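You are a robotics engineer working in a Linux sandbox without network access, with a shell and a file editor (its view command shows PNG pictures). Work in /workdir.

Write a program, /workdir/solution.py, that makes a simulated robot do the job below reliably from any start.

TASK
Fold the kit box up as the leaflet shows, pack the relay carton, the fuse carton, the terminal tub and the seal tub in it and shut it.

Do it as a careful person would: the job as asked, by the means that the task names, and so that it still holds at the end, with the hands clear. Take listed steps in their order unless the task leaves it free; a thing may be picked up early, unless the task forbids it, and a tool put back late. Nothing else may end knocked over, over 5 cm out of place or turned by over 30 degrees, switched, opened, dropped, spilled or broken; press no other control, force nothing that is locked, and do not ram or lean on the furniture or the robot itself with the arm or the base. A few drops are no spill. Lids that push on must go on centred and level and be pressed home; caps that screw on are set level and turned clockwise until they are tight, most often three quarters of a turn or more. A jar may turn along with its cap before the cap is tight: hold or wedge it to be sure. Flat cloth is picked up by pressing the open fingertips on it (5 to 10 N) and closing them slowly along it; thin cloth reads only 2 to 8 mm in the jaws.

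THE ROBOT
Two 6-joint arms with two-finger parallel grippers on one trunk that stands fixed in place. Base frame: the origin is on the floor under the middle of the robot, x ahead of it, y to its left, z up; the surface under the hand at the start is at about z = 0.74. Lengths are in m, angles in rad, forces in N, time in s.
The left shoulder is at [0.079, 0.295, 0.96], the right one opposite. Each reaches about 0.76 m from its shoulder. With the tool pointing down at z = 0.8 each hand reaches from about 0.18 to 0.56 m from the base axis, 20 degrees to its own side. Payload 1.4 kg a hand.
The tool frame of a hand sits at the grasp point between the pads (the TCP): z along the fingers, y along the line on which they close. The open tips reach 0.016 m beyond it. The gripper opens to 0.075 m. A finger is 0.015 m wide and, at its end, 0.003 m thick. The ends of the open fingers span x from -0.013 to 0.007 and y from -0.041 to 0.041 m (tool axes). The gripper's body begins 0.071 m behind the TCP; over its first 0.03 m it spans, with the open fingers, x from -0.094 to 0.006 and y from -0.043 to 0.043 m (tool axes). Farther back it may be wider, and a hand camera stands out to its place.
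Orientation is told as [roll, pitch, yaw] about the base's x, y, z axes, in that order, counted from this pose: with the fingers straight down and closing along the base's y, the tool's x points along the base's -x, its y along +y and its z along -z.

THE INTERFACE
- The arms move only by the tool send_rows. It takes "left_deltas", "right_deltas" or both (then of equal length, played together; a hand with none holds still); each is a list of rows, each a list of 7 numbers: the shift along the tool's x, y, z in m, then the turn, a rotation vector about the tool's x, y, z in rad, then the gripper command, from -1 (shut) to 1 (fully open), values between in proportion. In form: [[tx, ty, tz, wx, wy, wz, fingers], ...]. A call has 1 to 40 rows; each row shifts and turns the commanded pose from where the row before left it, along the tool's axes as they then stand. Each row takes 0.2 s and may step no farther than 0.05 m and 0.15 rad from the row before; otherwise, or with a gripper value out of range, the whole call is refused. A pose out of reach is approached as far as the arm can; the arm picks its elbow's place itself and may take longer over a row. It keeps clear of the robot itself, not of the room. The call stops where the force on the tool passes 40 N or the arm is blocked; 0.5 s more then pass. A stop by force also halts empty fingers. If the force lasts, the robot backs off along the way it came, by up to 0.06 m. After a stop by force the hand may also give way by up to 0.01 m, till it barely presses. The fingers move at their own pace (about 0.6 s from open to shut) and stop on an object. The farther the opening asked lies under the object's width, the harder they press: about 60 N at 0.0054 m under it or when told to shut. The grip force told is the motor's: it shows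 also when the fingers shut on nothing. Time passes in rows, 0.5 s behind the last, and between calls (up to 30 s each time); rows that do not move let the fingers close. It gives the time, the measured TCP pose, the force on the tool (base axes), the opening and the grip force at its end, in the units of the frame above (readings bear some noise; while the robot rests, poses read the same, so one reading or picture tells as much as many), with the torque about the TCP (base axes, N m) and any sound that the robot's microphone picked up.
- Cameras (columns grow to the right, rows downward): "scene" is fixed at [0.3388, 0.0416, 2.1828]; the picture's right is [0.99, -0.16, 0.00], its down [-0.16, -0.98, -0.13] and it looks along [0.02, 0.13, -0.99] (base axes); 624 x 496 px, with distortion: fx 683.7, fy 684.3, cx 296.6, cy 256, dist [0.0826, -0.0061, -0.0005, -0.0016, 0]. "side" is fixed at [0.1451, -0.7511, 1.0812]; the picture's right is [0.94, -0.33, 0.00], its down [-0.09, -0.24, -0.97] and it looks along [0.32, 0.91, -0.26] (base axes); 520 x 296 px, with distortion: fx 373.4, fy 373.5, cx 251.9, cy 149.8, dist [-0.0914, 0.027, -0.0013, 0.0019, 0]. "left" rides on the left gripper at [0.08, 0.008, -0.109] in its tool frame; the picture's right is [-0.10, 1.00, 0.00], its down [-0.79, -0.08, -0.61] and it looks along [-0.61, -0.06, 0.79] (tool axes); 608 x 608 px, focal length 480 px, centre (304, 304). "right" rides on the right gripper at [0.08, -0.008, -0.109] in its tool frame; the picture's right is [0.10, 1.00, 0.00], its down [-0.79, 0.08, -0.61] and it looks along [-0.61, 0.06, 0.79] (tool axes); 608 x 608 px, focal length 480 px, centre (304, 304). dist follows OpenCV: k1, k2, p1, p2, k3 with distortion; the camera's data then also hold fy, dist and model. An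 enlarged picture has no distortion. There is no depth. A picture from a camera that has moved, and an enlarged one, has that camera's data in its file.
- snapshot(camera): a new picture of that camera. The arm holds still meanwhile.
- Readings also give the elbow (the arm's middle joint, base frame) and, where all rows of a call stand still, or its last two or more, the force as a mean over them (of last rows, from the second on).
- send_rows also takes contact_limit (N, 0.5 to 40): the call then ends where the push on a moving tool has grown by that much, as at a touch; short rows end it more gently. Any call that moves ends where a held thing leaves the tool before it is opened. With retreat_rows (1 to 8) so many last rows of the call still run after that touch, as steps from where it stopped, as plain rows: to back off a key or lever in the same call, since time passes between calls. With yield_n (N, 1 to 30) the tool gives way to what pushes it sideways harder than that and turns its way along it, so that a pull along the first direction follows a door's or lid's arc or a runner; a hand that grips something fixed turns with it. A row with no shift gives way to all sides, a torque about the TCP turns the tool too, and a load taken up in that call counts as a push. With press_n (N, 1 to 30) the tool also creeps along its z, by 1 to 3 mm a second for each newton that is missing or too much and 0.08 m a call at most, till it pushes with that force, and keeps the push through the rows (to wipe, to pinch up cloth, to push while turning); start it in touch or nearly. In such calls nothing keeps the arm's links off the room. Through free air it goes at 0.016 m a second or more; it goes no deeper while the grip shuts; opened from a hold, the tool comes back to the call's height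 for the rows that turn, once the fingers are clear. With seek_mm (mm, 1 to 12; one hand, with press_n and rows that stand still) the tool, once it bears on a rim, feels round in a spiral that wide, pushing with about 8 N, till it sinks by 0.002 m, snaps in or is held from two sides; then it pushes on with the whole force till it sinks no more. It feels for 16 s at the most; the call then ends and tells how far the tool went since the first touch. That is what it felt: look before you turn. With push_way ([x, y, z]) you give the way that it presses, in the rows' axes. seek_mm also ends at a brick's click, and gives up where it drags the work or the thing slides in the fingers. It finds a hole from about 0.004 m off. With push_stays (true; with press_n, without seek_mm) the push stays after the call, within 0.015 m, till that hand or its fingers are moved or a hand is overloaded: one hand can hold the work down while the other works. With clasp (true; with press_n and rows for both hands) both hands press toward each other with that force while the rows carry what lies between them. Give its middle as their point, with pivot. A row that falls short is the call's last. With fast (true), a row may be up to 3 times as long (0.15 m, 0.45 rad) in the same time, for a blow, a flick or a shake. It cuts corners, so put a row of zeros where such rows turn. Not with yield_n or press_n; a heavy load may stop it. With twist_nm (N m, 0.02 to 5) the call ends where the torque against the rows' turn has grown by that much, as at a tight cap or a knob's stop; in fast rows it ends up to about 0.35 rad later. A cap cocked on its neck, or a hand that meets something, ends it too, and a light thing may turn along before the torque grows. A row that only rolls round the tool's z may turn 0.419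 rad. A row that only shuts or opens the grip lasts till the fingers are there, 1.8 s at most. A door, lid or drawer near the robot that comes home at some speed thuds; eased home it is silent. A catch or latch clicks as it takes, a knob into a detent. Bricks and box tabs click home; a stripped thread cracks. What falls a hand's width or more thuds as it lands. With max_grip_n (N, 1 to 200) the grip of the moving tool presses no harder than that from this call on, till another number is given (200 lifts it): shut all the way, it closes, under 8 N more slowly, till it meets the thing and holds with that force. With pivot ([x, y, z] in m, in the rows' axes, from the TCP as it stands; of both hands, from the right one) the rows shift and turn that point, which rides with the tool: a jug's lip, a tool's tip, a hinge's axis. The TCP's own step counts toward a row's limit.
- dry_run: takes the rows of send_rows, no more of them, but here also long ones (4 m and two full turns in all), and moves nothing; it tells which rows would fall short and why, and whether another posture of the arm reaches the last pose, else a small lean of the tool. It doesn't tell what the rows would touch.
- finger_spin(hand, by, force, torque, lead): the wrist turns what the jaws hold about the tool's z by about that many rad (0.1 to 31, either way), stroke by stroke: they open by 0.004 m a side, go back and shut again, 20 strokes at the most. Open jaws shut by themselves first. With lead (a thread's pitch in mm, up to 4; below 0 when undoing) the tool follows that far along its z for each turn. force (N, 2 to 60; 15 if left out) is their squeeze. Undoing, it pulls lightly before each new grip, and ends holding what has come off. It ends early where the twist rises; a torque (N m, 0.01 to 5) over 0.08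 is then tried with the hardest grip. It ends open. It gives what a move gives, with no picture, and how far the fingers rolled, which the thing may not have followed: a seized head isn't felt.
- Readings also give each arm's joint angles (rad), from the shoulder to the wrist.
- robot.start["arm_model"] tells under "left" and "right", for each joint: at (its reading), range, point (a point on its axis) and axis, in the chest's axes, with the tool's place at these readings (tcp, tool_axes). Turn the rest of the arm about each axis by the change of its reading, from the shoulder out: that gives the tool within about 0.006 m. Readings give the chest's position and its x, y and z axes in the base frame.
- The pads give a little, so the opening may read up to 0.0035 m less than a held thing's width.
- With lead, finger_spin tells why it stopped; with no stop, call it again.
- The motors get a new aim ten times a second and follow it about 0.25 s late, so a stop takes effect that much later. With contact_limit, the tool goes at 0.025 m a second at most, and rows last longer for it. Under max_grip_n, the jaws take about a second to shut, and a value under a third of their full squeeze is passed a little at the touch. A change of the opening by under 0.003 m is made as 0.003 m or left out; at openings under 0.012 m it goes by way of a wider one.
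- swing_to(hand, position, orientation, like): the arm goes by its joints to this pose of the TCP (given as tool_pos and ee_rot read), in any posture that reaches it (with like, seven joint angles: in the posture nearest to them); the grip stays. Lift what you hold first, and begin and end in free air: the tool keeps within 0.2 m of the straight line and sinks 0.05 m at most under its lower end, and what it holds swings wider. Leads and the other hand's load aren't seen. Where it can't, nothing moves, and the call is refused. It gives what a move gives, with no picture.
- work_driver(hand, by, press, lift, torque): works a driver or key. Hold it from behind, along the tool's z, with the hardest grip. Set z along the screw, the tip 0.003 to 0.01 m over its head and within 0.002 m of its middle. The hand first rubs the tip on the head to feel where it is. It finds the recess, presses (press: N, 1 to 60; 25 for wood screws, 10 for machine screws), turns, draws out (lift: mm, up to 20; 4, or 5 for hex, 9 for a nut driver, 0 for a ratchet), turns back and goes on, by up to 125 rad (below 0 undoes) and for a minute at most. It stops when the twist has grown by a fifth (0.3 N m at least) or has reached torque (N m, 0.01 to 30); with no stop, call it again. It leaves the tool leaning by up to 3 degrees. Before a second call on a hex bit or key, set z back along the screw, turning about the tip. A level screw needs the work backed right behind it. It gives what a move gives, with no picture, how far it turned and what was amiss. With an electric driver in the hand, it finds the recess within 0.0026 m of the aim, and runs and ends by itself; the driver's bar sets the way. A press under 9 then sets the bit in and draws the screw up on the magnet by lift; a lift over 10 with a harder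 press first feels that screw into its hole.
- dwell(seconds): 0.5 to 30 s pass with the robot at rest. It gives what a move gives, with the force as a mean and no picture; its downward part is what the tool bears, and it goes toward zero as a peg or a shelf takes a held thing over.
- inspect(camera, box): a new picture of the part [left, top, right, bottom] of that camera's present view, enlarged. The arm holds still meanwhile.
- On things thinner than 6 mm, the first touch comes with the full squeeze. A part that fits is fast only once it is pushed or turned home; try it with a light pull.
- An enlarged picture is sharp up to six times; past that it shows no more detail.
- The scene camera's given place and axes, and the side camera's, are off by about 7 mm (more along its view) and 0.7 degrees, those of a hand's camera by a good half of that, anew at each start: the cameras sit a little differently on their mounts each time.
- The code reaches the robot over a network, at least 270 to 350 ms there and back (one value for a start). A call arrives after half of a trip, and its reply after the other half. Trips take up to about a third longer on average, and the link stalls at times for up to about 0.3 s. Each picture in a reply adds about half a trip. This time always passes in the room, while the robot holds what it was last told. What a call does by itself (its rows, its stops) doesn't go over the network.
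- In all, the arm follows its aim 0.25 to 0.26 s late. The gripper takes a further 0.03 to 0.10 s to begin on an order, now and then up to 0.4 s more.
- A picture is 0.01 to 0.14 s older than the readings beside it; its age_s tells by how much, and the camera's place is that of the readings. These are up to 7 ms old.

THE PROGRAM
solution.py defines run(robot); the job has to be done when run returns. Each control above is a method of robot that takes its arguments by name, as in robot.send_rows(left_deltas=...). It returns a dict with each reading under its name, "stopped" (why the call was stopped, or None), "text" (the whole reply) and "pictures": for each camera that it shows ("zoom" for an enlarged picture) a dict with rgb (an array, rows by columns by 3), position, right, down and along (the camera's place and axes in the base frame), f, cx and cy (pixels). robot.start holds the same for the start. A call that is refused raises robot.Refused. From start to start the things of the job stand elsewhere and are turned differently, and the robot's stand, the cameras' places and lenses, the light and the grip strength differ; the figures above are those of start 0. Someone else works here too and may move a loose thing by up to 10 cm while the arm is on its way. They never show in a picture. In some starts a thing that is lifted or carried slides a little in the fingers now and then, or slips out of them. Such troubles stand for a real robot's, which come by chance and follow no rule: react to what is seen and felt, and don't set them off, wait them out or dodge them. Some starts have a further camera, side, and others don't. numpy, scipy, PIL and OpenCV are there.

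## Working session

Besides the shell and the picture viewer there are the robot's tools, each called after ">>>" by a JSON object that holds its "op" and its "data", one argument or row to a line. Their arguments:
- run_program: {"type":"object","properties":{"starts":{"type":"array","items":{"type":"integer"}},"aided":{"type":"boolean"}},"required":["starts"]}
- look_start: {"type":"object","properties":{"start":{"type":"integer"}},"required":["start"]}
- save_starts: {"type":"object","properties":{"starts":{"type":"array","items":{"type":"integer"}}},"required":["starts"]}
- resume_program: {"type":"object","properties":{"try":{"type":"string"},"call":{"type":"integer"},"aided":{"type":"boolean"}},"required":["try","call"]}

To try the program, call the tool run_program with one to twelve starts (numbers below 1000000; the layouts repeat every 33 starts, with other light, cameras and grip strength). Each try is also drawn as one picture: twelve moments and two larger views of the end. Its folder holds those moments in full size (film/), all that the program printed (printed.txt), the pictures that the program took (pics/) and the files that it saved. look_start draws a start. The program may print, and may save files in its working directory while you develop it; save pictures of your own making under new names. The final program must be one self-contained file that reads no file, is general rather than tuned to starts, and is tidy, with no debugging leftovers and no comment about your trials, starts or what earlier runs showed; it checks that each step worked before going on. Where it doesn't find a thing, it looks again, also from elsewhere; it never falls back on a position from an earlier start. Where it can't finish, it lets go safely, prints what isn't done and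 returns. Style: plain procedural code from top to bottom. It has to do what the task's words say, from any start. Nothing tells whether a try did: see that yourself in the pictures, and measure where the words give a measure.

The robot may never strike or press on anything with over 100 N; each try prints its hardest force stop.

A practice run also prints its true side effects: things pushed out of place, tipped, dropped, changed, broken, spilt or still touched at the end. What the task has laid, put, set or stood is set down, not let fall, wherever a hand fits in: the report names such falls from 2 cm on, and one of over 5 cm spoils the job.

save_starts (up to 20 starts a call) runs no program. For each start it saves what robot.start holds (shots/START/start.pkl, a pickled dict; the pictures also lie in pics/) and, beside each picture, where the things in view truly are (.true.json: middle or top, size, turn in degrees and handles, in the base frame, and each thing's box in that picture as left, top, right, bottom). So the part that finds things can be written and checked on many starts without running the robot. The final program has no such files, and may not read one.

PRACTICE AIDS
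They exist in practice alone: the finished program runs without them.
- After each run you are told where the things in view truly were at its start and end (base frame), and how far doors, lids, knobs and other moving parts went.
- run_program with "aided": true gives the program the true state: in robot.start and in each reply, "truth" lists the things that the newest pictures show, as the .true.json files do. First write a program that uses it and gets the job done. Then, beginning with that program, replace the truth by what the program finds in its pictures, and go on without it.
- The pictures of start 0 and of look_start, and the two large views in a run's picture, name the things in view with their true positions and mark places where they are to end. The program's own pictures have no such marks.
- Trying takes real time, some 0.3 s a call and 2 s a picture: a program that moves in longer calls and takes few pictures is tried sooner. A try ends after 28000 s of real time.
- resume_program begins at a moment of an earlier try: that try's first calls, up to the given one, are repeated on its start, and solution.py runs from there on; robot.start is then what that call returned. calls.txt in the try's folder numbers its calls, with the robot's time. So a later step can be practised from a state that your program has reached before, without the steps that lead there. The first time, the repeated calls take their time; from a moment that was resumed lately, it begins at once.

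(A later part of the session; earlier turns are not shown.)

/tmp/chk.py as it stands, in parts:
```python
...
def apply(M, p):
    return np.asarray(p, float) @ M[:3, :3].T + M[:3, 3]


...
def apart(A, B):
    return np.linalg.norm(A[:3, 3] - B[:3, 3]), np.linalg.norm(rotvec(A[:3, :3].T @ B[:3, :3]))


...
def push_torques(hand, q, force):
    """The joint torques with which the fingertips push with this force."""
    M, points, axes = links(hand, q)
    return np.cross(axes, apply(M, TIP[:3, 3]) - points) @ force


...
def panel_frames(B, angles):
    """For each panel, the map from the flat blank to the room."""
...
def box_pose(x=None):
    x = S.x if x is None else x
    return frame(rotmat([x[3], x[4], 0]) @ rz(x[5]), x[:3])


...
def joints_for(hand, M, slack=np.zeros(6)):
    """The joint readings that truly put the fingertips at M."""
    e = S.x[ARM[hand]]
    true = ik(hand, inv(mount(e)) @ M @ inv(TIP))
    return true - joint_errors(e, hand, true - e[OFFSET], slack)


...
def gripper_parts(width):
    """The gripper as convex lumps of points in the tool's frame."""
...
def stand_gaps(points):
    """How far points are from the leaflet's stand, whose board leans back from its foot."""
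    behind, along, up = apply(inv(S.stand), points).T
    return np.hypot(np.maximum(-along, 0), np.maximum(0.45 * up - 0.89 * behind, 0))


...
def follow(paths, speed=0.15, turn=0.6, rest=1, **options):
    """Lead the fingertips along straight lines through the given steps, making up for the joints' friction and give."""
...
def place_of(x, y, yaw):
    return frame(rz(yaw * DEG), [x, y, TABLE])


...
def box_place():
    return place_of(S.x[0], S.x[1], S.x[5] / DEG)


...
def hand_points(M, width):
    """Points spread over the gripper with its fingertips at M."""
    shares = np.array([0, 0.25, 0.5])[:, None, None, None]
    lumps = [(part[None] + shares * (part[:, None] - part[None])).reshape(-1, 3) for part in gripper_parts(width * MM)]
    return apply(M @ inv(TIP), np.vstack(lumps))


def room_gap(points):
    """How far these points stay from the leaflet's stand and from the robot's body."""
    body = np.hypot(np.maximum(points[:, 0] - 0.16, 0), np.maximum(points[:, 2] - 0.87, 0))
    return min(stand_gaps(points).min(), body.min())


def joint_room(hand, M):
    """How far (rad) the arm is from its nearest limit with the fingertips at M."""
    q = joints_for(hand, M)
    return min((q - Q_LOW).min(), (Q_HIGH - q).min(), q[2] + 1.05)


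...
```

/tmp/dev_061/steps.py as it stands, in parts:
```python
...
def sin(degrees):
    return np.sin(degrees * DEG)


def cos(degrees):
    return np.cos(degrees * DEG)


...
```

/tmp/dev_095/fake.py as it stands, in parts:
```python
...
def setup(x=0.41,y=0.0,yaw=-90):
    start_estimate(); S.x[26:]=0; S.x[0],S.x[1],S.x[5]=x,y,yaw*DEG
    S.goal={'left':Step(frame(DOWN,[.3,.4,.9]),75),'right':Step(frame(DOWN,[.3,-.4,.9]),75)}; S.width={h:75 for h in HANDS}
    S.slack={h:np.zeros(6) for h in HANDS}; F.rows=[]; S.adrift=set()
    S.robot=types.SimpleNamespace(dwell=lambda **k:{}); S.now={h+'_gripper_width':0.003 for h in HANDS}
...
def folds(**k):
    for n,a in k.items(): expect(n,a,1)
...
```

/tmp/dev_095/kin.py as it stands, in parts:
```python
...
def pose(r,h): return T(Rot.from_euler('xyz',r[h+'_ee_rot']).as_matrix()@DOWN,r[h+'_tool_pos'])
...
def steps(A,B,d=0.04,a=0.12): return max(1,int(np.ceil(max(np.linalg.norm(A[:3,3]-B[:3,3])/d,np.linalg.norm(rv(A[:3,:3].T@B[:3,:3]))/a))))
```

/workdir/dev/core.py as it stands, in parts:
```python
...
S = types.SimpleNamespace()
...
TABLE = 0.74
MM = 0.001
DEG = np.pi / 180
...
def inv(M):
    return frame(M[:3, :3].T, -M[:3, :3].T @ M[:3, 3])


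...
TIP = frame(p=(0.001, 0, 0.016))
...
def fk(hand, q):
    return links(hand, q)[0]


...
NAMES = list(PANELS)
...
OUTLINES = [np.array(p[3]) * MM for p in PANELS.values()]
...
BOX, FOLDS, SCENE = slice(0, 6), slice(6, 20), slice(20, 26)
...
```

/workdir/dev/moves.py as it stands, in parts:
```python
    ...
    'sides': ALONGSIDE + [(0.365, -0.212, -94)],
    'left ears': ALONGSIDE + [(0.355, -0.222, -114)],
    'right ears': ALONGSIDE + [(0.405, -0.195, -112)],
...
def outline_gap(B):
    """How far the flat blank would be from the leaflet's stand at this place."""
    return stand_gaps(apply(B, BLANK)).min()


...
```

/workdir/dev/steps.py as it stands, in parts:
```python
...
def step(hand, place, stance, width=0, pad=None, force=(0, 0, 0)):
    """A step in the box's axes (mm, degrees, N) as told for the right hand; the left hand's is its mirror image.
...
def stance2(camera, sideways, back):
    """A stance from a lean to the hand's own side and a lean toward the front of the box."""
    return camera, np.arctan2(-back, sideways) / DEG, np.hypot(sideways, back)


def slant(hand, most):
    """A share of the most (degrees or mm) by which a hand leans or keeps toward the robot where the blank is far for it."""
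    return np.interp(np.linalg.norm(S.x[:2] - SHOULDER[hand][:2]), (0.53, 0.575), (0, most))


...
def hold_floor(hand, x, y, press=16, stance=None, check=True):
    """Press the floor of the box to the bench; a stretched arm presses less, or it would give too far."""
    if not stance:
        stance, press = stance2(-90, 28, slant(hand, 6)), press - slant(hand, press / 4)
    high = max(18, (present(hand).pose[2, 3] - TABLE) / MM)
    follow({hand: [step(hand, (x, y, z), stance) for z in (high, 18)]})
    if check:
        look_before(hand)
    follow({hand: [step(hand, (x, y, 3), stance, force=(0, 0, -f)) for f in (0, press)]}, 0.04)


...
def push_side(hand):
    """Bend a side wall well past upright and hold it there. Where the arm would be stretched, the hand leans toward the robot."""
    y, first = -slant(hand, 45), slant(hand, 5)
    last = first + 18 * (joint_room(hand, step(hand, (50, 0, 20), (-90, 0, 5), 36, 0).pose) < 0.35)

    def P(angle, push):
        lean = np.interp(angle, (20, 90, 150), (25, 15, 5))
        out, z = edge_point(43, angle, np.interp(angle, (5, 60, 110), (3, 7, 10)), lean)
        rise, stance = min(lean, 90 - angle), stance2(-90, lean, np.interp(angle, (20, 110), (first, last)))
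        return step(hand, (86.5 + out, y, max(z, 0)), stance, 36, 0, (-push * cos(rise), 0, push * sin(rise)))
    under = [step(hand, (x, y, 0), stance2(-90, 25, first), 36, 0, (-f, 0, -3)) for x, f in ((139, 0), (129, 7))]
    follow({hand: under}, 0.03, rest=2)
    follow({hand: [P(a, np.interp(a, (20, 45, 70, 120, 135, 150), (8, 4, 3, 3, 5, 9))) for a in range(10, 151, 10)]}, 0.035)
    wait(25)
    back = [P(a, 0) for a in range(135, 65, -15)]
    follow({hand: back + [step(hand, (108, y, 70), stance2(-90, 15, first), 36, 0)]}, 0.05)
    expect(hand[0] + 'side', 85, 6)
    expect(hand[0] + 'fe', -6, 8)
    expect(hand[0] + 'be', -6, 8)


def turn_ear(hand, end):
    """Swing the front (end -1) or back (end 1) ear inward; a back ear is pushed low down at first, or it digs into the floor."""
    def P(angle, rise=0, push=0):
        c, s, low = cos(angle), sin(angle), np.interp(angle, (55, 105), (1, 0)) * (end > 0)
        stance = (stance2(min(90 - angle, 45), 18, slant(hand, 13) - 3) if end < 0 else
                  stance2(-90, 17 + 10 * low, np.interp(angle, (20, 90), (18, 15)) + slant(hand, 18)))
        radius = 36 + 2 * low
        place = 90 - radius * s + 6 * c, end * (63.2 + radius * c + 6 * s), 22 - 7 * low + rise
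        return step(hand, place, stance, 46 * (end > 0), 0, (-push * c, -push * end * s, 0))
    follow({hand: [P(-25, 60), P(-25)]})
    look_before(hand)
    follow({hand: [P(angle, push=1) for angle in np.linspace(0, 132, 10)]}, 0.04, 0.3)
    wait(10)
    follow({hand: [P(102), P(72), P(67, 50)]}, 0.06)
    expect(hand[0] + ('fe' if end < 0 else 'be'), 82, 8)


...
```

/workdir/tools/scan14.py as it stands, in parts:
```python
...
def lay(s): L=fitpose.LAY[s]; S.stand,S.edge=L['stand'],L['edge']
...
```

```bash
cd /workdir && cat > /tmp/p15.py <<'E'
import sys; sys.path.insert(0,'/workdir/dev'); sys.path.insert(0,'/workdir/tools')
from scan14 import *
np.set_printoptions(precision=3,suppress=True,linewidth=190)
def t(tag,h,st):
    q=ik(h,st.pose@inv(TIP)); g=push_torques(h,q,st.force)/STIFFNESS; W=hand_points(st.pose,st.width); C=hand_points(fk(h,q+g)@TIP,st.width)
    b=lambda W:1000*np.hypot(np.maximum(W[:,0]-0.16,0),np.maximum(W[:,2]-0.87,0)).min()
    print(tag,'q3 %.2f'%q[2],'stand %.0f'%(1000*stand_gaps(W).min()),'body %.0f cmd %.0f'%(b(W),b(C)),np.array(apart(fk(h,q),fk(h,q+g))))
for pl,f in (((0.368,-0.212,-93.5),15),((0.405,-0.195,-112),12),((0.415,-0.2,-112),12)):
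  setup(*pl); lay(14); print(pl)
  for x,y in ((34,0),(34,-25),(40,-30)):
    for back in (0,6,12,18): t('hold x%d y%d back%d'%(x,y,back),'left',step('left',(x,y,3),stance2(-90,28,back),0,None,(0,0,-f)))
setup(0.368,-0.212,-93.5); lay(14)
for y in (-20,-35,-45):
    for back in (14,18,23,28):
        t(' end y%d back%d'%(y,back),'left',step('left',(50,y,20),stance2(-90,5,back),36,0,(-4.5,0,-7.8)))
        t('   110 y%d back%d'%(y,back),'left',step('left',(76,y,33),stance2(-90,12,back),36,0,(-2.8,0,-1)))
E
python /tmp/p15.py
```

```text
(0.368, -0.212, -93.5)
hold x34 y0 back0 q3 -0.68 stand 53 body 114 cmd 93 [0.109 0.294]
hold x34 y0 back6 q3 -0.48 stand 57 body 99 cmd 75 [0.116 0.321]
hold x34 y0 back12 q3 -0.32 stand 57 body 84 cmd 57 [0.124 0.35 ]
hold x34 y0 back18 q3 -0.19 stand 60 body 71 cmd 39 [0.133 0.381]
hold x34 y-25 back0 q3 -0.49 stand 61 body 89 cmd 68 [0.107 0.295]
hold x34 y-25 back6 q3 -0.33 stand 62 body 74 cmd 51 [0.114 0.322]
hold x34 y-25 back12 q3 -0.19 stand 66 body 59 cmd 33 [0.122 0.351]
hold x34 y-25 back18 q3 -0.08 stand 73 body 46 cmd 16 [0.131 0.38 ]
hold x40 y-30 back0 q3 -0.42 stand 56 body 84 cmd 64 [0.106 0.293]
hold x40 y-30 back6 q3 -0.27 stand 59 body 70 cmd 47 [0.113 0.319]
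hold x40 y-30 back12 q3 -0.14 stand 64 body 55 cmd 28 [0.121 0.348]
hold x40 y-30 back18 q3 -0.03 stand 71 body 41 cmd 11 [0.129 0.378]
(0.405, -0.195, -112)
hold x34 y0 back0 q3 -1.33 stand 20 body 181 cmd 145 [0.072 0.175]
hold x34 y0 back6 q3 -1.33 stand 20 body 168 cmd 146 [0.08  0.203]
hold x34 y0 back12 q3 -0.92 stand 23 body 156 cmd 138 [0.089 0.233]
hold x34 y0 back18 q3 -0.59 stand 32 body 143 cmd 121 [0.097 0.263]
hold x34 y-25 back0 q3 -1.33 stand 21 body 158 cmd 139 [0.072 0.177]
hold x34 y-25 back6 q3 -0.95 stand 24 body 145 cmd 132 [0.08  0.204]
hold x34 y-25 back12 q3 -0.60 stand 35 body 133 cmd 114 [0.086 0.231]
hold x34 y-25 back18 q3 -0.37 stand 43 body 120 cmd 97 [0.094 0.261]
hold x40 y-30 back0 q3 -1.33 stand 14 body 156 cmd 141 [0.072 0.176]
hold x40 y-30 back6 q3 -0.83 stand 24 body 143 cmd 129 [0.078 0.201]
hold x40 y-30 back12 q3 -0.53 stand 33 body 131 cmd 112 [0.085 0.229]
hold x40 y-30 back18 q3 -0.31 stand 41 body 117 cmd 95 [0.093 0.258]
(0.415, -0.2, -112)
hold x34 y0 back0 q3 -1.33 stand 21 body 191 cmd 146 [0.072 0.174]
hold x34 y0 back6 q3 -1.33 stand 20 body 178 cmd 148 [0.08  0.202]
hold x34 y0 back12 q3 -1.33 stand 19 body 166 cmd 149 [0.09  0.234]
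hold x34 y0 back18 q3 -0.71 stand 29 body 153 cmd 131 [0.099 0.265]
hold x34 y-25 back0 q3 -1.33 stand 21 body 168 cmd 141 [0.072 0.177]
hold x34 y-25 back6 q3 -1.33 stand 20 body 155 cmd 142 [0.08  0.204]
hold x34 y-25 back12 q3 -0.72 stand 31 body 143 cmd 124 [0.088 0.232]
hold x34 y-25 back18 q3 -0.46 stand 40 body 130 cmd 107 [0.096 0.262]
hold x40 y-30 back0 q3 -1.33 stand 15 body 166 cmd 143 [0.072 0.176]
hold x40 y-30 back6 q3 -1.04 stand 17 body 153 cmd 140 [0.08  0.202]
hold x40 y-30 back12 q3 -0.64 stand 28 body 141 cmd 122 [0.086 0.23 ]
hold x40 y-30 back18 q3 -0.40 stand 36 body 127 cmd 105 [0.094 0.26 ]
 end y-20 back14 q3 -1.14 stand 103 body 59 cmd 46 [0.034 0.054]
   110 y-20 back14 q3 -0.47 stand 74 body 64 cmd 63 [0.02  0.072]
 end y-20 back18 q3 -0.89 stand 107 body 48 cmd 36 [0.034 0.061]
   110 y-20 back18 q3 -0.37 stand 80 body 55 cmd 53 [0.02  0.073]
 end y-20 back23 q3 -0.70 stand 113 body 37 cmd 24 [0.035 0.072]
   110 y-20 back23 q3 -0.26 stand 88 body 41 cmd 40 [0.021 0.075]
 end y-20 back28 q3 -0.56 stand 120 body 28 cmd 12 [0.037 0.084]
   110 y-20 back28 q3 -0.17 stand 96 body 30 cmd 27 [0.021 0.076]
 end y-35 back14 q3 -0.93 stand 110 body 44 cmd 32 [0.032 0.055]
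   110 y-35 back14 q3 -0.39 stand 84 body 50 cmd 49 [0.02  0.073]
 end y-35 back18 q3 -0.76 stand 115 body 34 cmd 21 [0.033 0.061]
   110 y-35 back18 q3 -0.30 stand 90 body 40 cmd 40 [0.021 0.074]
 end y-35 back23 q3 -0.61 stand 122 body 22 cmd 9 [0.034 0.071]
   110 y-35 back23 q3 -0.20 stand 99 body 27 cmd 27 [0.021 0.076]
 end y-35 back28 q3 -0.49 stand 129 body 13 cmd 0 [0.035 0.083]
   110 y-35 back28 q3 -0.11 stand 106 body 15 cmd 13 [0.021 0.077]
 end y-45 back14 q3 -0.83 stand 115 body 35 cmd 22 [0.031 0.055]
   110 y-45 back14 q3 -0.34 stand 91 body 40 cmd 40 [0.02  0.074]
 end y-45 back18 q3 -0.70 stand 121 body 24 cmd 12 [0.032 0.061]
   110 y-45 back18 q3 -0.26 stand 97 body 31 cmd 30 [0.021 0.075]
 end y-45 back23 q3 -0.56 stand 128 body 12 cmd 0 [0.033 0.071]
   110 y-45 back23 q3 -0.16 stand 106 body 18 cmd 18 [0.021 0.077]
 end y-45 back28 q3 -0.45 stand 136 body 3 cmd 0 [0.034 0.082]
   110 y-45 back28 q3 -0.08 stand 114 body 5 cmd 4 [0.021 0.078]
```

```bash
cd /workdir && python - <<'E'
p='dev/steps.py'; s=open(p).read()
def rep(a,b):
    global s
    assert s.count(a)==1,a
    s=s.replace(a,b)
rep('''    y, first = -slant(hand, 45), slant(hand, 5)
    last = first + 18 * (joint_room(hand, step(hand, (50, 0, 20), (-90, 0, 5), 36, 0).pose) < 0.35)
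''','''    y, first = -slant(hand, 36), slant(hand, 7)
    last = 19 * (joint_room(hand, step(hand, (50, 0, 20), (-90, 0, 5), 36, 0).pose) < 0.35)
''')
rep("stance, press = stance2(-90, 28, slant(hand, 6)), press - slant(hand, press / 4)","stance, y, press = stance2(-90, 28, slant(hand, 12)), y - slant(hand, 25), press - slant(hand, 0.33 * press)")
open(p,'w').write(s)
E
python tools/scan14.py 14 2>&1 | head -6
```

```text
== sides
14 [ 365. -212.  -94.] j | stand | body | blank 57
== le
14 [ 355. -222. -114.] j | stand | body | blank 78
== re
14 [ 405. -195. -112.] j | stand | body | blank 35
```

>>> {"op": "resume_program", "data": {
  "try": "097_start179",
  "call": 193,
  "aided": true
}}

```text
start 179: the program ran to its end; ended at 821 s after 130 calls; force stops 0; side effects: none; picture: runs/100_start179/film.png
truly, at the start (base frame, m): kit box middle [0.354, -0.181, 0.741], turned -135.0 degrees; relay carton middle [0.291, 0.042, 0.755], turned -63.0 degrees; kit box inside top [0.355, -0.182, 0.743], turned -135.0 degrees; fuse carton middle [0.31, 0.263, 0.75], turned 76.0 degrees; terminal tub middle [0.287, -0.4, 0.753], turned 173.0 degrees; seal tub middle [0.253, -0.337, 0.751], turned -109.0 degrees; kit box right side middle [0.278, -0.258, 0.741], turned to 0.0 degrees (shut 90.0, open 0.0); kit box right back ear middle [0.341, -0.319, 0.741], turned to 0.0 degrees (shut 90.0, open 0.0); kit box inner wall middle [0.256, -0.084, 0.741], turned to 0.0 degrees (shut 90.0, open 0.0); kit box left front ear middle [0.365, -0.04, 0.741], turned to -0.0 degrees (shut 90.0, open 0.0); kit box wall top middle [0.273, -0.101, 0.741], turned to -0.0 degrees (shut 90.0, open 0.0); kit box front wall middle [0.291, -0.119, 0.741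], turned to -0.0 degrees (shut 90.0, open 0.0); kit box right front ear middle [0.214, -0.194, 0.741], turned to -0.0 degrees (shut 90.0, open 0.0); kit box right lid wing middle [0.409, -0.372, 0.741], turned to 0.0 degrees (shut 90.0, open 0.0); kit box back wall middle [0.417, -0.243, 0.741], turned to -0.0 degrees (shut 90.0, open 0.0); kit box left side middle [0.43, -0.104, 0.741], turned to 0.0 degrees (shut 90.0, open 0.0)
truly, at the end (base frame, m): kit box middle [0.36, -0.223, 0.742], turned -113.0 degrees; relay carton middle [0.401, 0.345, 0.755], turned 9.0 degrees; kit box inside top [0.362, -0.224, 0.743], turned -113.0 degrees; fuse carton middle [0.31, 0.263, 0.75], turned 76.0 degrees; terminal tub middle [0.383, -0.619, 0.753], turned -140.0 degrees; seal tub middle [0.311, -0.587, 0.751], turned 136.0 degrees; kit box right front ear middle [0.243, -0.27, 0.763], turned to -0.8 degrees (shut 90.0, open 0.0); kit box right side middle [0.326, -0.305, 0.763], turned to 84.0 degrees (shut 90.0, open 0.0); kit box wall top middle [0.256, -0.179, 0.742], turned to 0.0 degrees (shut 90.0, open 0.0); kit box front wall middle [0.279, -0.189, 0.742], turned to 0.0 degrees (shut 90.0, open 0.0); kit box inner wall middle [0.234, -0.17, 0.742], turned to -0.0 degrees (shut 90.0, open 0.0); kit box right back ear middle [0.406, -0.339, 0.763], turned to -0.9 degrees (shut 90.0, open 0.0); kit box left front ear middle [0.321, -0.14, 0.764], turned to 78.8 degrees (shut 90.0, open 0.0); kit box left side middle [0.394, -0.142, 0.763], turned to 87.0 degrees (shut 90.0, open 0.0); kit box back wall middle [0.442, -0.257, 0.742], turned to 0.0 degrees (shut 90.0, open 0.0); kit box left back ear middle [0.471, -0.183, 0.763], turned to 17.2 degrees (shut 90.0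, open 0.0)
truly, parts that move: kit box right side turns from 90 (shut) to 0 (open) degrees: 0 at the start, -0.1 to 141.1 on the way, 84 at the end; kit box right back ear turns from 90 (shut) to 0 (open) degrees: 0 at the start, -14.2 to 0 on the way, -0.9 at the end; kit box inner wall turns from 90 (shut) to 0 (open) degrees: 0 at the start, 0 to 0 on the way, -0 at the end; kit box left front ear turns from 90 (shut) to 0 (open) degrees: -0 at the start, -26.1 to 132.1 on the way, 78.8 at the end; kit box wall top turns from 90 (shut) to 0 (open) degrees: -0 at the start, -0 to -0 on the way, 0 at the end; kit box front wall turns from 90 (shut) to 0 (open) degrees: -0 at the start, -0 to -0 on the way, 0 at the end; kit box right front ear turns from 90 (shut) to 0 (open) degrees: -0 at the start, -14.2 to 0.2 on the way, -0.8 at the end; kit box right lid wing turns from 90 (shut) to 0 (open) degrees: 0 at the start, 0 to 0 on the way, 0 at the end
UNFINISHED turning the left ears in did not work
```

```bash
cd /workdir && sed -n '/BEGIN raising the left wall/,$p' runs/100_start179/log.txt | cut -c1-210 | sed -E 's/rside=8[0-9](\/8[0-9])? //; s/rfe=-?[0-9]+(\/-?[0-9?]+)? //; s/rbe=-?[0-9]+(\/-?[0-9?]+)? //' | grep -v "lift_hand\|travel" | head -60; grep -h -A6 "BEGIN turning the left" runs/093_start154/log.txt | cut -c1-150; grep -h "turn_ear L" runs/093_start154/log.txt | cut -c1-150
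```

```text
[210] BEGIN raising the left wall  | (376 -212 742 y-93 t0) t466 real 96
[211] hold_floor R[33.2 -2.6 16.6] e[-0.8 -2.6 -1.4] F[0 0 1] w0 | (376 -212 742 y-93 t0)
[212] look right True fit 0.90 n585 r5 c0 [ 0.2  0.1 -1.2] box [ 368.4 -211.9] -93.1 (376 -212 742 y-93 t0) rside=84/84
[213] hold_floor R[35.6 -1.9  0.3] e[ 1.6 -1.9 -2.7] F[ 0  0 26] w0 | (376 -212 741 y-93 t0)
[214] prise_side L[-115.5  -50.4   12. ] e[ 3.6 -5.4  1.1] F[0 0 1] w36 | (376 -212 741 y-93 t0)
[215] look left True fit 0.83 n400 r7 c0 [-1.8  1.5  0.2] box [ 368.3 -212.1] -93.1 (376 -212 741 y-93 t0) rside=84/84
[216] prise_side L[-107.7  -46.4    4.6] e[ 3.4 -1.4  2.7] F[-18  -4   4] w37 | (376 -212 741 y-93 t0)
[217] prise_side L[-122.5  -49.5   11.1] e[ 1.6 -4.5  0.2] F[1 0 1] w36 | lside=2 (376 -212 741 y-93 t0)
[218] look left True fit 0.85 n426 r5 c0 [-0.2 -0.  -0.1] box [ 368.3 -212.1] -93.1 (376 -212 741 y-93 t0) lside=4/2
[219] prise_side L[-106.7  -45.8    4.3] e[ 4.4 -0.8  2.4] F[-17  -4   6] w37 | lside=4 (376 -212 741 y-93 t0)
[220] prise_side L[-123.8  -45.5   10.1] e[ 0.3 -0.5 -0.8] F[ 1 -1  1] w36 | lside=18 (376 -212 741 y-93 t0)
[221] look left True fit 0.82 n325 r6 c0 [ 0.8 -1.5  0.1] box [ 368.4 -212.1] -93.1 (376 -212 741 y-93 t0) lside=17/18
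[222] push_side L[-101.4  -37.7   12.2] e[11.3 -1.2  4.6] F[-4  0  2] w36 | lside=24 (376 -212 741 y-93 t0)
[223] push_side L[-67.3 -39.8   5.2] e[-26.6  -3.6 -15.6] F[-8  0  6] w36 | lside=90 (376 -212 741 y-93 t0)
[224] wait  | lside=90 (376 -213 741 y-93 t0) t526 real 226
[225] push_side L[-89.8 -38.5  74.2] e[ 0.8 -2.3 -0.5] F[-3 -4  0] w36 | lside=52 (376 -213 741 y-93 t0)
[230] look scene True fit 0.89 n617 r20 c0 box [ 368.5 -213.1] -93.1 (376 -213 742 y-93 t0) lside=53/52 lbe=2/0
[230] BEGIN raising the left wall  | lside=52 (376 -213 742 y-93 t0) t538 real 248
[231] hold_floor R[36.1 -2.9 15.1] e[ 2.1 -2.9 -2.9] F[1 1 1] w0 | lside=52 (376 -213 742 y-93 t0)
[232] look right True fit 0.88 n490 r5 c0 [ 1.3 -0.2 -0.3] box [ 368.7 -212.7] -93.1 (376 -213 742 y-93 t0) lside=53/52 lbe=2/0
[233] hold_floor R[37.6 -2.3  0.6] e[ 3.6 -2.3 -2.4] F[ 2 -1 24] w0 | lside=52 (376 -213 741 y-93 t0)
[234] push_side L[-105.1  -36.2   12.9] e[7.6 0.3 5.3] F[-9 -3  4] w36 | lside=92 (376 -213 741 y-93 t0)
[235] push_side L[-39.1 -34.4  29.9] e[1.6 1.9 9.1] F[-9 -3  9] w36 | lside=140 lfe=-10 lbe=-10 (376 -213 741 y-93 t0)
[236] wait  | lside=145 lfe=-26 lbe=-26 (375 -213 741 y-93 t0) t580 real 351
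[237] push_side L[-89.4 -38.4  75.2] e[ 1.2 -2.1  0.6] F[-5 -3  1] w36 | lside=87 lfe=-12 lbe=-12 (375 -213 741 y-93 t0)
[242] look scene True fit 0.91 n628 r20 c0 box [ 368.5 -212.8] -92.9 (375 -213 742 y-93 t0) lside=86/87 lfe=-12/-12 lbe=-11/-12
[242] BEGIN moving the box  | lside=87 lfe=-12 lbe=-12 (375 -213 742 y-93 t0) t592 real 378
[244] look right True fit 0.92 n301 r5 c0 [-0.3  0.1  0.1] box [ 368.4 -212.8] -92.9 (375 -213 742 y-93 t0) lside=86/87 lfe=-12/-12 lbe=-11/-12
[245] take_wall R[86.4  3.3 17.9] e[-0.6 -1.7 -4.1] F[0 0 2] w30 | lside=87 lfe=-12 lbe=-12 (375 -213 742 y-93 t0)
[247] move_by_wall R[86.3  3.4 26.8] e[-0.7 -1.6 -3.2] F[ 1  0 -3] w2 | lside=87 lfe=-12 lbe=-12 (376 -213 746 y-93 t2)
[248] shift_box R[88.3  5.4 27.9] e[ 1.3  0.4 -2.1] F[-2  1 -1] w2 | lside=86 lfe=-12 (362 -223 747 y-113 t3)
[249] move_by_wall R[88.1  3.9 19.2] e[ 1.1 -1.1 -3.8] F[ 1 -1  1] w2 | lside=86 lfe=-12 (362 -224 742 y-114 t0)
[251] move_by_wall R[87.6  4.1 83.4] e[ 0.6 -0.9 -1.6] F[ 0  0 -2] w30 | lside=86 lfe=-12 lbe=-12 (362 -224 742 y-114 t0)
[256] look scene True fit 0.86 n579 r20 c0 box [ 355.4 -223.7] -113.8 (362 -224 742 y-114 t0) lside=86/86 lfe=-12/-12 lbe=-11/-12
[256] BEGIN turning the left ears in  | lside=86 lfe=-12 lbe=-12 (362 -224 742 y-114 t0) t615 real 419
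[257] hold_floor R[33.2 -0.  13.8] e[-0.8 -0.  -4.2] F[1 0 2] w0 | lside=86 lfe=-12 lbe=-12 (362 -224 742 y-114 t0)
[258] look right True fit 0.85 n586 r5 c0 [ 0.4 -0.3 -0.2] box [ 355.4 -223.8] -113.8 (362 -224 742 y-114 t0) lside=86/86 lfe=-12/-12 lbe=-11/-12
[259] hold_floor R[35.  -0.7  1.6] e[ 1.  -0.7 -1.4] F[ 0  1 20] w0 | lside=86 lfe=-12 lbe=-12 (362 -224 741 y-114 t0)
[260] turn_ear L[-89.8  92.   28.5] e[1.1 0.1 3.7] F[1 1 1] w46 | lside=86 lbe=-12 (362 -224 741 y-114 t0)
[261] look left True fit 0.87 n276 r7 c0 [ 0.7 -0.1  0.7] box [ 355.4 -223.6] -113.8 (362 -224 741 y-114 t0) lside=86/86 lfe=-12/? lbe=-11/-12
[262] turn_ear L[-63.3  59.1  26.2] e[-26.1  17.5  -2.1] F[ 1  8 -1] w46 | lside=97 lbe=18 (361 -223 741 y-113 t0)
[263] wait  | lside=97 lfe=-12 lbe=17 (361 -223 741 y-113 t0) t642 real 472
[264] turn_ear L[-52.2  79.8  60.4] e[-15.3  -0.8 -15.2] F[-2  1 -3] w46 | lside=87 lbe=16 (361 -224 741 y-113 t0)
[265] turn_ear L[-106.5  -97.1   22.9] e[ 4.1 -3.8  0.9] F[-1  1  2] w0 | lside=87 lfe=-12 lbe=16 (361 -224 741 y-113 t0)
[266] look left True fit 0.76 n204 r5 c0 [-3.2  3.2 -1. ] box [ 355.1 -223.2] -113.8 (361 -224 741 y-113 t0) lside=86/87 lfe=-12/-12 lbe=82/16
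[267] turn_ear L[-56.4 -45.4  25.2] e[ 2.8 -1.8  3.2] F[-2 -5  1] w0 | lside=86 lfe=130 lbe=16 (361 -224 741 y-113 t0)
[268] wait  | lside=86 lfe=132 lbe=16 (361 -224 741 y-113 t0) t670 real 523
[269] turn_ear L[-60.4 -83.4  68.9] e[-1.2 -0.6 -3.1] F[ 0  0 -2] w0 | lside=80 lfe=79 lbe=16 (361 -223 741 y-113 t0)
[273] turn_ears R[70.7  0.8 98.8] e[ 0.7  0.8 -1.2] F[1 1 1] w75 | lside=80 lfe=79 lbe=16 (361 -223 742 y-113 t0)
[274] look right True fit 0.89 n566 r37 c0 [ 0.9  0.8 -0.1] box [ 354.5 -220.9] -113.5 (361 -223 742 y-113 t0) lside=82/80 lfe=82/79 lbe=17/16
[279] look scene True fit 0.83 n557 r19 c0 box [ 354.5 -223.1] -113.4 (361 -223 742 y-113 t0) lside=81/80 lfe=82/79 lbe=18/16
[279] BEGIN turning the left ears in  | lside=80 lfe=79 lbe=16 (361 -223 742 y-113 t0) t699 real 562
[280] hold_floor R[36.1 -2.2 13.2] e[ 2.1 -2.2 -4.8] F[1 1 2] w0 | lside=80 lfe=79 lbe=16 (361 -223 742 y-113 t0)
[281] look right True fit 0.87 n530 r5 c0 [ 1.1 -0.   0.5] box [ 354.5 -222.8] -113.4 (361 -223 742 y-113 t0) lside=81/80 lfe=82/79 lbe=18/16
[282] hold_floor R[37.9 -1.8  2.2] e[ 3.9 -1.8 -0.8] F[ 2 -2 22] w0 | lside=80 lfe=79 lbe=16 (361 -223 741 y-113 t0)
[283] turn_ear L[-91.1  88.7  24.1] e[-0.2 -3.2 -0.7] F[-1 -3  3] w46 | lside=80 lfe=79 lbe=16 (361 -223 741 y-113 t0)
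[284] look left True fit 0.79 n186 r6 c0 [ 0.5 -0.6 -0.2] box [ 354.6 -222.8] -113.4 (361 -223 741 y-113 t0) lside=81/80 lfe=82/79 lbe=17/16
[285] turn_ear L[-64.7  54.   23.4] e[-27.5  12.3  -5. ] F[ 0  7 -1] w47 | lside=92 lfe=79 lbe=17 (361 -223 741 y-113 t0)
[286] wait  | lside=92 lfe=79 lbe=17 (361 -223 741 y-113 t0) t726 real 614
[287] turn_ear L[-47.3  85.8  74.5] e[-10.5   5.2  -1.2] F[4 8 1] w46 | lside=87 lfe=79 lbe=16 (361 -223 741 y-113 t0)
[208] BEGIN turning the left ears in  | rside=86 lside=86 rfe=-9 lfe=-11 rbe=-9 lbe=-11 (377 -144 742 y-105 t0) t447 real 899
[209] hold_floor R[34.7 -3.2 16.1] e[ 0.7 -3.2 -1.9] F[1 1 1] w0 | rside=86 lside=86 rfe=-9 lfe=-11 rbe=-9 lbe=-11 (377 -144 742 y-105 t0)
[210] look right True fit 0.88 n561 r5 c0 [ 0.3 -0.2 -0.6] box [ 367.7 -140.3] -104.7 (377 -144 742 y-105 t0) rside=85/86 lside=87/86 rfe=-9/-9 lfe=-1
[211] hold_floor R[36.  -3.2  2.5] e[ 2.  -3.2 -0.5] F[ 2 -2 22] w0 | rside=86 lside=86 rfe=-9 lfe=-11 rbe=-9 lbe=-11 (377 -144 741 y-105 t0)
[212] turn_ear L[-90.9  91.7  27.1] e[ 0.1 -1.7  1.8] F[-1  0  1] w46 | rside=86 lside=86 rfe=-9 rbe=-9 lbe=-11 (377 -144 741 y-105 t0)
[213] look left True fit 0.92 n312 r6 c0 [-0.2 -0.2 -0.2] box [ 367.6 -140.4] -104.7 (377 -144 741 y-105 t0) rside=85/86 lside=88/86 rfe=-9/-9 lfe=-11
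[214] turn_ear L[-40.   46.5  29.7] e[-2.8  3.8  1.1] F[ 3  6 -2] w46 | rside=86 lside=87 rfe=-9 rbe=-9 lbe=156 (377 -144 741 y-105 t0)
[212] turn_ear L[-90.9  91.7  27.1] e[ 0.1 -1.7  1.8] F[-1  0  1] w46 | rside=86 lside=86 rfe=-9 rbe=-9 lbe=-11 (377 -144 741 y-105 t0)
[214] turn_ear L[-40.   46.5  29.7] e[-2.8  3.8  1.1] F[ 3  6 -2] w46 | rside=86 lside=87 rfe=-9 rbe=-9 lbe=156 (377 -144 741 y-105 t0)
[216] turn_ear L[-36.6  79.5  72.9] e[ 0.3 -2.6 -3.2] F[ 1  2 -1] w46 | rside=86 lside=81 rfe=-9 rbe=-9 lbe=91 (377 -143 741 y-105 t0)
[217] turn_ear L[-111.3  -93.3   23.4] e[-0.7 -0.   1.4] F[0 0 2] w0 | rside=86 lside=81 rfe=-9 lfe=-11 rbe=-9 lbe=91 (377 -143 741 y-105 t0)
[219] turn_ear L[-62.2 -48.8  25.5] e[-3.  -5.2  3.5] F[-2 -7  1] w0 | rside=86 lside=88 rfe=-9 lfe=143 rbe=-9 lbe=91 (377 -143 741 y-105 t0)
[221] turn_ear L[-60.4 -83.3  71.7] e[-1.2 -0.5 -0.3] F[ 0  2 -1] w0 | rside=86 lside=86 rfe=-9 lfe=86 rbe=-9 lbe=91 (377 -143 741 y-105 t0)
```

```bash
cd /workdir && cat > /tmp/e14.py <<'E'
import sys; sys.path.insert(0,'/workdir/dev'); sys.path.insert(0,'/workdir/tools')
from scan14 import *
import steps
steps.slant=lambda h,m:0
def P(hand,end,angle,extra,rise=0):
    c, s, low = cos(angle), sin(angle), np.interp(angle, (55, 105), (1, 0)) * (end > 0)
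    stance = (stance2(min(90 - angle, 45), 18, extra - 3) if end < 0 else
              stance2(-90, 17 + 10 * low, np.interp(angle, (20, 90), (18, 15)) + extra*(1-low)))
    radius = 36 + 2 * low
    place = 90 - radius * s + 6 * c, end * (63.2 + radius * c + 6 * s), 22 - 7 * low + rise
    return step(hand, place, stance, 46 * (end > 0), 0)
out=[]
for x in np.arange(0.275,0.38,0.015):
  for y in np.arange(-0.24,-0.09,0.02):
    for yaw in range(-125,-74,10):
      setup(x,y,yaw); lay(14); B=box_place(); g0=outline_gap(B)
      if g0<0.018: continue
      r=[]
      for extra in (0,15):
        L=[P('left',1,-25,extra,60)]+[P('left',1,a,extra) for a in (-25,0,30,55,80,105,132)]+[P('left',1,67,extra,50)]
        r.append((min(joint_room('left',s.pose)-5*apart(fk('left',joints_for('left',s.pose))@TIP,s.pose)[0]*0 for s in L),min(room_gap(hand_points(s.pose,s.width)) for s in L)))
      Fr=[P('left',-1,-25,0,60)]+[P('left',-1,a,0) for a in (-25,0,45,90,132)]+[P('left',-1,67,0,50)]
      f=(min(joint_room('left',s.pose) for s in Fr),min(room_gap(hand_points(s.pose,s.width)) for s in Fr))
      H=step('right',(34,0,3),stance2(-90,28,0)); h=(joint_room('right',H.pose),room_gap(hand_points(H.pose,0)))
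      out.append((x,y,yaw,g0,*r[0],*r[1],*f,*h))
o=np.array(out); np.set_printoptions(precision=3,suppress=True,linewidth=190)
for c in (4,6):
    sc=np.minimum(np.minimum(o[:,[c,8,10]].min(1)/0.25,o[:,[c+1,9,11]].min(1)/0.025),2)
    print(np.c_[o,sc][np.argsort(-sc)[:10]])
E
python /tmp/e14.py
```

```text
[[   0.275   -0.24   -95.       0.103    0.34     0.032    0.575    0.       0.561    0.       0.656    0.005    0.   ]
 [   0.275   -0.24  -105.       0.118    0.061    0.043    0.335    0.01     0.446    0.       0.547    0.       0.   ]
 [   0.275   -0.24   -75.       0.043    0.624    0.005    0.703    0.       0.56     0.       0.858    0.039    0.   ]
 [   0.275   -0.24   -85.       0.071    0.509    0.017    0.742    0.       0.621    0.       0.76     0.023    0.   ]
 [   0.275   -0.22   -75.       0.023    0.758    0.005    0.72     0.       0.581    0.       0.836    0.039    0.   ]
 [   0.275   -0.22   -85.       0.051    0.667    0.017    0.861    0.       0.631    0.       0.734    0.023    0.   ]
 [   0.275   -0.22   -95.       0.083    0.528    0.023    0.715    0.       0.685    0.       0.625    0.005    0.   ]
 [   0.275   -0.22  -105.       0.099    0.335    0.043    0.514    0.01     0.616    0.       0.512    0.       0.   ]
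 [   0.275   -0.2   -115.       0.091    0.236    0.051    0.368    0.026    0.384    0.       0.368    0.       0.   ]
 [   0.275   -0.2   -105.       0.08     0.52     0.027    0.656    0.01     0.647    0.       0.485    0.       0.   ]]
[[   0.32    -0.18  -115.       0.054   -0.106    0.01     0.119    0.01     0.248    0.01     0.533    0.017    0.406]
 [   0.335   -0.2   -105.       0.062   -0.039    0.008    0.197    0.008    0.454    0.005    0.74     0.047    0.183]
 [   0.365   -0.22   -95.       0.067   -0.281    0.002    0.039    0.002    0.187    0.015    1.029    0.095    0.092]
 [   0.35    -0.22   -95.       0.069   -0.281    0.005    0.228    0.005    0.317    0.       0.957    0.08     0.01 ]
 [   0.275   -0.22  -115.       0.109   -0.114    0.057    0.145    0.026    0.408    0.       0.397    0.       0.   ]
 [   0.275   -0.22   -85.       0.051    0.667    0.017    0.861    0.       0.631    0.       0.734    0.023    0.   ]
 [   0.275   -0.24   -95.       0.103    0.34     0.032    0.575    0.       0.561    0.       0.656    0.005    0.   ]
 [   0.275   -0.24  -105.       0.118    0.061    0.043    0.335    0.01     0.446    0.       0.547    0.       0.   ]
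 [   0.275   -0.2   -115.       0.091    0.236    0.051    0.368    0.026    0.384    0.       0.368    0.       0.   ]
 [   0.275   -0.2   -105.       0.08     0.52     0.027    0.656    0.01     0.647    0.       0.485    0.       0.   ]]
```

```bash
cd /workdir && cat > /tmp/e15.py <<'E'
import sys; sys.path.insert(0,'/workdir/dev'); sys.path.insert(0,'/workdir/tools')
from scan14 import *
import steps,itertools
steps.slant=lambda h,m:0
np.set_printoptions(precision=3,suppress=True,linewidth=190)
def P(hand,end,angle,ex,rise=0):
    c, s, low = cos(angle), sin(angle), np.interp(angle, (55, 105), (1, 0)) * (end > 0)
    stance = (stance2(min(90 - angle, 45), 18, ex[2] - 3) if end < 0 else
              stance2(-90+ex[0], 17 + 10 * low+ex[1], np.interp(angle, (20, 90), (18, 15)) + ex[2]))
    radius = 36 + 2 * low
    place = 90 - radius * s + 6 * c, end * (63.2 + radius * c + 6 * s), 22 - 7 * low + rise
    return step(hand, place, stance, 46 * (end > 0), 0)
def dense(M,w,parts):
    sh=np.linspace(0,0.5,5)[:,None,None,None]
    G=gripper_parts(w*MM); return apply(M@inv(TIP),np.vstack([(G[i][None]+sh*(G[i][:,None]-G[i][None])).reshape(-1,3) for i in parts]))
def boxgap(X,names,**f):
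    a=S.x[FOLDS].copy()
    for k,v in f.items(): a[NAMES.index(k)-1]=v*DEG
    F=panel_frames(box_pose(),a); d=9
    for n in names:
        i=NAMES.index(n); L=apply(inv(F[i]),X); lo,hi=OUTLINES[i].min(0),OUTLINES[i].max(0)
        d=min(d,np.hypot(np.linalg.norm(np.maximum(np.maximum(lo-L[:,:2],L[:,:2]-hi),0),axis=1),L[:,2]).min())
    return min(d,X[:,2].min()-TABLE)
setup(0.35,-0.2,-100); folds(lside=87,rside=87,lfe=-12,lbe=-12); B0=box_place()
A=(-25,0,20,40,55,80,105,132); ST={}
for ex in itertools.product((0,15,30),(0,8,16),(0,6,12,18)):
    L=[P('left',1,a,ex) for a in A]
    g=min(boxgap(dense(s.pose,46,(0,1,2)),('lside','lfe','lbe'),lbe=max(a,-12)) for a,s in zip(A,L))
    G=[boxgap(dense(s.pose,46,parts),('lside','lfe')) for parts in (range(3,8),range(8,13)) for s in [None] if 0]
    f=min(boxgap(dense(s.pose,46,range(3,13)),('lside','lfe')) for a,s in zip(A,L))
    if ex[1]==0: print(ex,'body-box %.0f fingers-wall %.0f'%(g*1000,f*1000))
    L=[P('left',1,-25,ex,60)]+L+[P('left',1,67,ex,50)]
    if g>0.012 and f>0.004: ST[ex]=[(inv(B0)@s.pose) for s in L],np.vstack([apply(inv(B0),hand_points(s.pose,46))[::2] for s in L]),g,f
Fr={e:[inv(B0)@s.pose for s in [P('left',-1,-25,(0,0,e),60)]+[P('left',-1,a,(0,0,e)) for a in (-25,0,45,90,132)]+[P('left',-1,67,(0,0,e),50)]] for e in (0,13)}
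FrP={e:np.vstack([hand_points(M,0)[::2] for M in L]) for e,L in Fr.items()}
H=inv(B0)@step('right',(34,0,3),stance2(-90,28,0)).pose; HP=hand_points(H,0)
lay(14); out=[]
for x in np.arange(0.29,0.40,0.015):
  for y in np.arange(-0.25,-0.12,0.02):
    for yaw in range(-125,-74,10):
      B=place_of(x,y,yaw)
      if outline_gap(B)<0.018 or room_gap(apply(B,HP))<0.012: continue
      fr=max((min(min(joint_room('left',B@M) for M in Fr[e])/0.2,room_gap(apply(B,FrP[e]))/0.02),e) for e in Fr)
      for ex,(L,X,g,f) in ST.items():
        j=min(joint_room('left',B@L[k]) for k in (0,4,7,8,9))
        if j>0.0: r=room_gap(apply(B,X)); out.append((x,y,yaw,*ex,g,f,j,r,*fr,min(j/0.2,r/0.02)))
o=np.array(out); print(o[np.argsort(-o[:,-1])[:12]]); print(o[np.argsort(-np.minimum(o[:,-1],o[:,-3]))[:12]])
E
time python /tmp/e15.py
```

```text
(0, 0, 0) body-box 39 fingers-wall 10
(0, 0, 6) body-box 36 fingers-wall 6
(0, 0, 12) body-box 30 fingers-wall 1
(0, 0, 18) body-box 15 fingers-wall 0
(15, 0, 0) body-box 40 fingers-wall 9
(15, 0, 6) body-box 37 fingers-wall 7
(15, 0, 12) body-box 27 fingers-wall 3
(15, 0, 18) body-box 12 fingers-wall 0
(30, 0, 0) body-box 40 fingers-wall 1
(30, 0, 6) body-box 37 fingers-wall 0
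(30, 0, 12) body-box 30 fingers-wall 0
(30, 0, 18) body-box 14 fingers-wall 0
[[   0.305   -0.21  -105.      15.       0.       6.       0.037    0.007    0.46     0.051    0.      13.       2.298]
 [   0.305   -0.23   -95.      15.       0.       6.       0.037    0.007    0.402    0.044    0.      13.       2.008]
 [   0.32    -0.25   -75.       0.       0.       6.       0.036    0.006    0.394    0.04     0.      13.       1.971]
 [   0.305   -0.25   -85.       0.       0.       6.       0.036    0.006    0.384    0.038    0.      13.       1.906]
 [   0.32    -0.23   -75.       0.       0.       6.       0.036    0.006    0.574    0.038    0.      13.       1.902]
 [   0.29    -0.21   -95.      15.       0.       0.       0.04     0.009    0.492    0.038    0.      13.       1.894]
 [   0.32    -0.21  -105.      15.       0.       6.       0.037    0.007    0.365    0.044    0.      13.       1.823]
 [   0.305   -0.23   -85.      15.       0.       0.       0.04     0.009    0.364    0.037    0.      13.       1.822]
 [   0.32    -0.23   -85.      15.       0.       6.       0.037    0.007    0.42     0.036    0.      13.       1.804]
 [   0.32    -0.23   -75.      15.       0.       6.       0.037    0.007    0.49     0.036    0.      13.       1.801]
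 [   0.305   -0.19  -105.      15.       0.       6.       0.037    0.007    0.62     0.036    0.      13.       1.783]
 [   0.305   -0.21   -95.      15.       0.       6.       0.037    0.007    0.577    0.035    0.      13.       1.772]]
[[   0.335   -0.19  -115.      15.       0.       6.       0.037    0.007    0.164    0.025    1.15     0.       0.819]
 [   0.365   -0.21   -95.      15.       0.       6.       0.037    0.007    0.165    0.017    0.763    0.       0.824]
 [   0.35    -0.19  -105.      15.       0.       6.       0.037    0.007    0.336    0.013    0.978    0.       0.666]
 [   0.335   -0.19  -115.       0.       0.       6.       0.036    0.006    0.107    0.012    1.15     0.       0.535]
 [   0.32    -0.19  -115.      15.       0.       6.       0.037    0.007    0.313    0.031    0.507    0.       1.564]
 [   0.32    -0.17  -115.      15.       0.       6.       0.037    0.007    0.483    0.018    0.507    0.       0.893]
 [   0.32    -0.19  -115.       0.       0.       6.       0.036    0.006    0.275    0.019    0.507    0.       0.948]
 [   0.32    -0.17  -115.      15.       0.       0.       0.04     0.009    0.155    0.015    0.507    0.       0.762]
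 [   0.35    -0.21  -105.       0.       0.       6.       0.036    0.006    0.097    0.011    0.978    0.       0.486]
 [   0.35    -0.21  -105.      15.       0.       6.       0.037    0.007    0.096    0.029    0.978    0.       0.481]
 [   0.32    -0.17  -115.       0.       0.       6.       0.036    0.006    0.45     0.009    0.507    0.       0.466]
 [   0.335   -0.17  -115.      15.       0.       6.       0.037    0.007    0.369    0.007    0.988    0.       0.354]]
real	0m2.748s
user	0m2.849s
sys	0m0.084s
```

```bash
cd /workdir && python - <<'E'
p='dev/steps.py'; s=open(p).read()
def rep(a,b):
    global s
    assert s.count(a)==1,a
    s=s.replace(a,b)
rep('''        stance = (stance2(min(90 - angle, 45), 18, slant(hand, 13) - 3) if end < 0 else
                  stance2(-90, 17 + 10 * low, np.interp(angle, (20, 90), (18, 15)) + slant(hand, 18)))
''','''        stance = (stance2(min(90 - angle, 45), 18, -3) if end < 0 else
                  stance2(15 * far - 90, 17 + 10 * low, np.interp(angle, (20, 90), (18, 15)) + 6 * far))
''')
rep('''    follow({hand: [P(-25, 60), P(-25)]})
''','''    far = min(slant(hand, 1.8), 1)
    follow({hand: [P(-25, 60), P(-25)]})
''')
open(p,'w').write(s)
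p='dev/moves.py'; s=open(p).read()
rep("(0.355, -0.222, -114)","(0.333, -0.188, -114)")
open(p,'w').write(s)
E
python tools/scan14.py 14 22 21 27 4 30 2>&1 | head -21
```

```text
== sides
14 [ 365. -212.  -94.] j | stand | body | blank 57
22 [ 381. -137. -103.] j | stand | body | blank 21
21 [ 378. -149. -104.] j | stand | body | blank 77
27 [ 382. -131. -102.] j | stand | body | blank 25
4 [ 382. -131. -102.] j | stand | body | blank 76
30 [ 385. -120. -101.] j | stand | body | blank 64
== le
14 [ 333. -188. -114.] j | stand l:turn_ear 18 | body | blank 56
22 [ 381. -137. -103.] j | stand | body | blank 21
21 [ 378. -149. -104.] j | stand | body | blank 77
27 [ 382. -131. -102.] j | stand | body | blank 25
4 [ 382. -131. -102.] j | stand | body | blank 76
30 [ 385. -120. -101.] j | stand l:turn_ear 17 | body | blank 64
== re
14 [ 405. -195. -112.] j | stand | body | blank 35
22 [ 381. -137. -103.] j | stand | body r:turn_ear 9 | blank 21
21 [ 378. -149. -104.] j | stand | body r:turn_ear 6 | blank 77
27 [ 382. -131. -102.] j | stand | body r:turn_ear 11 | blank 25
4 [ 382. -131. -102.] j | stand | body r:turn_ear 11 | blank 76
30 [ 385. -120. -101.] j | stand | body r:turn_ear 15 | blank 64
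```

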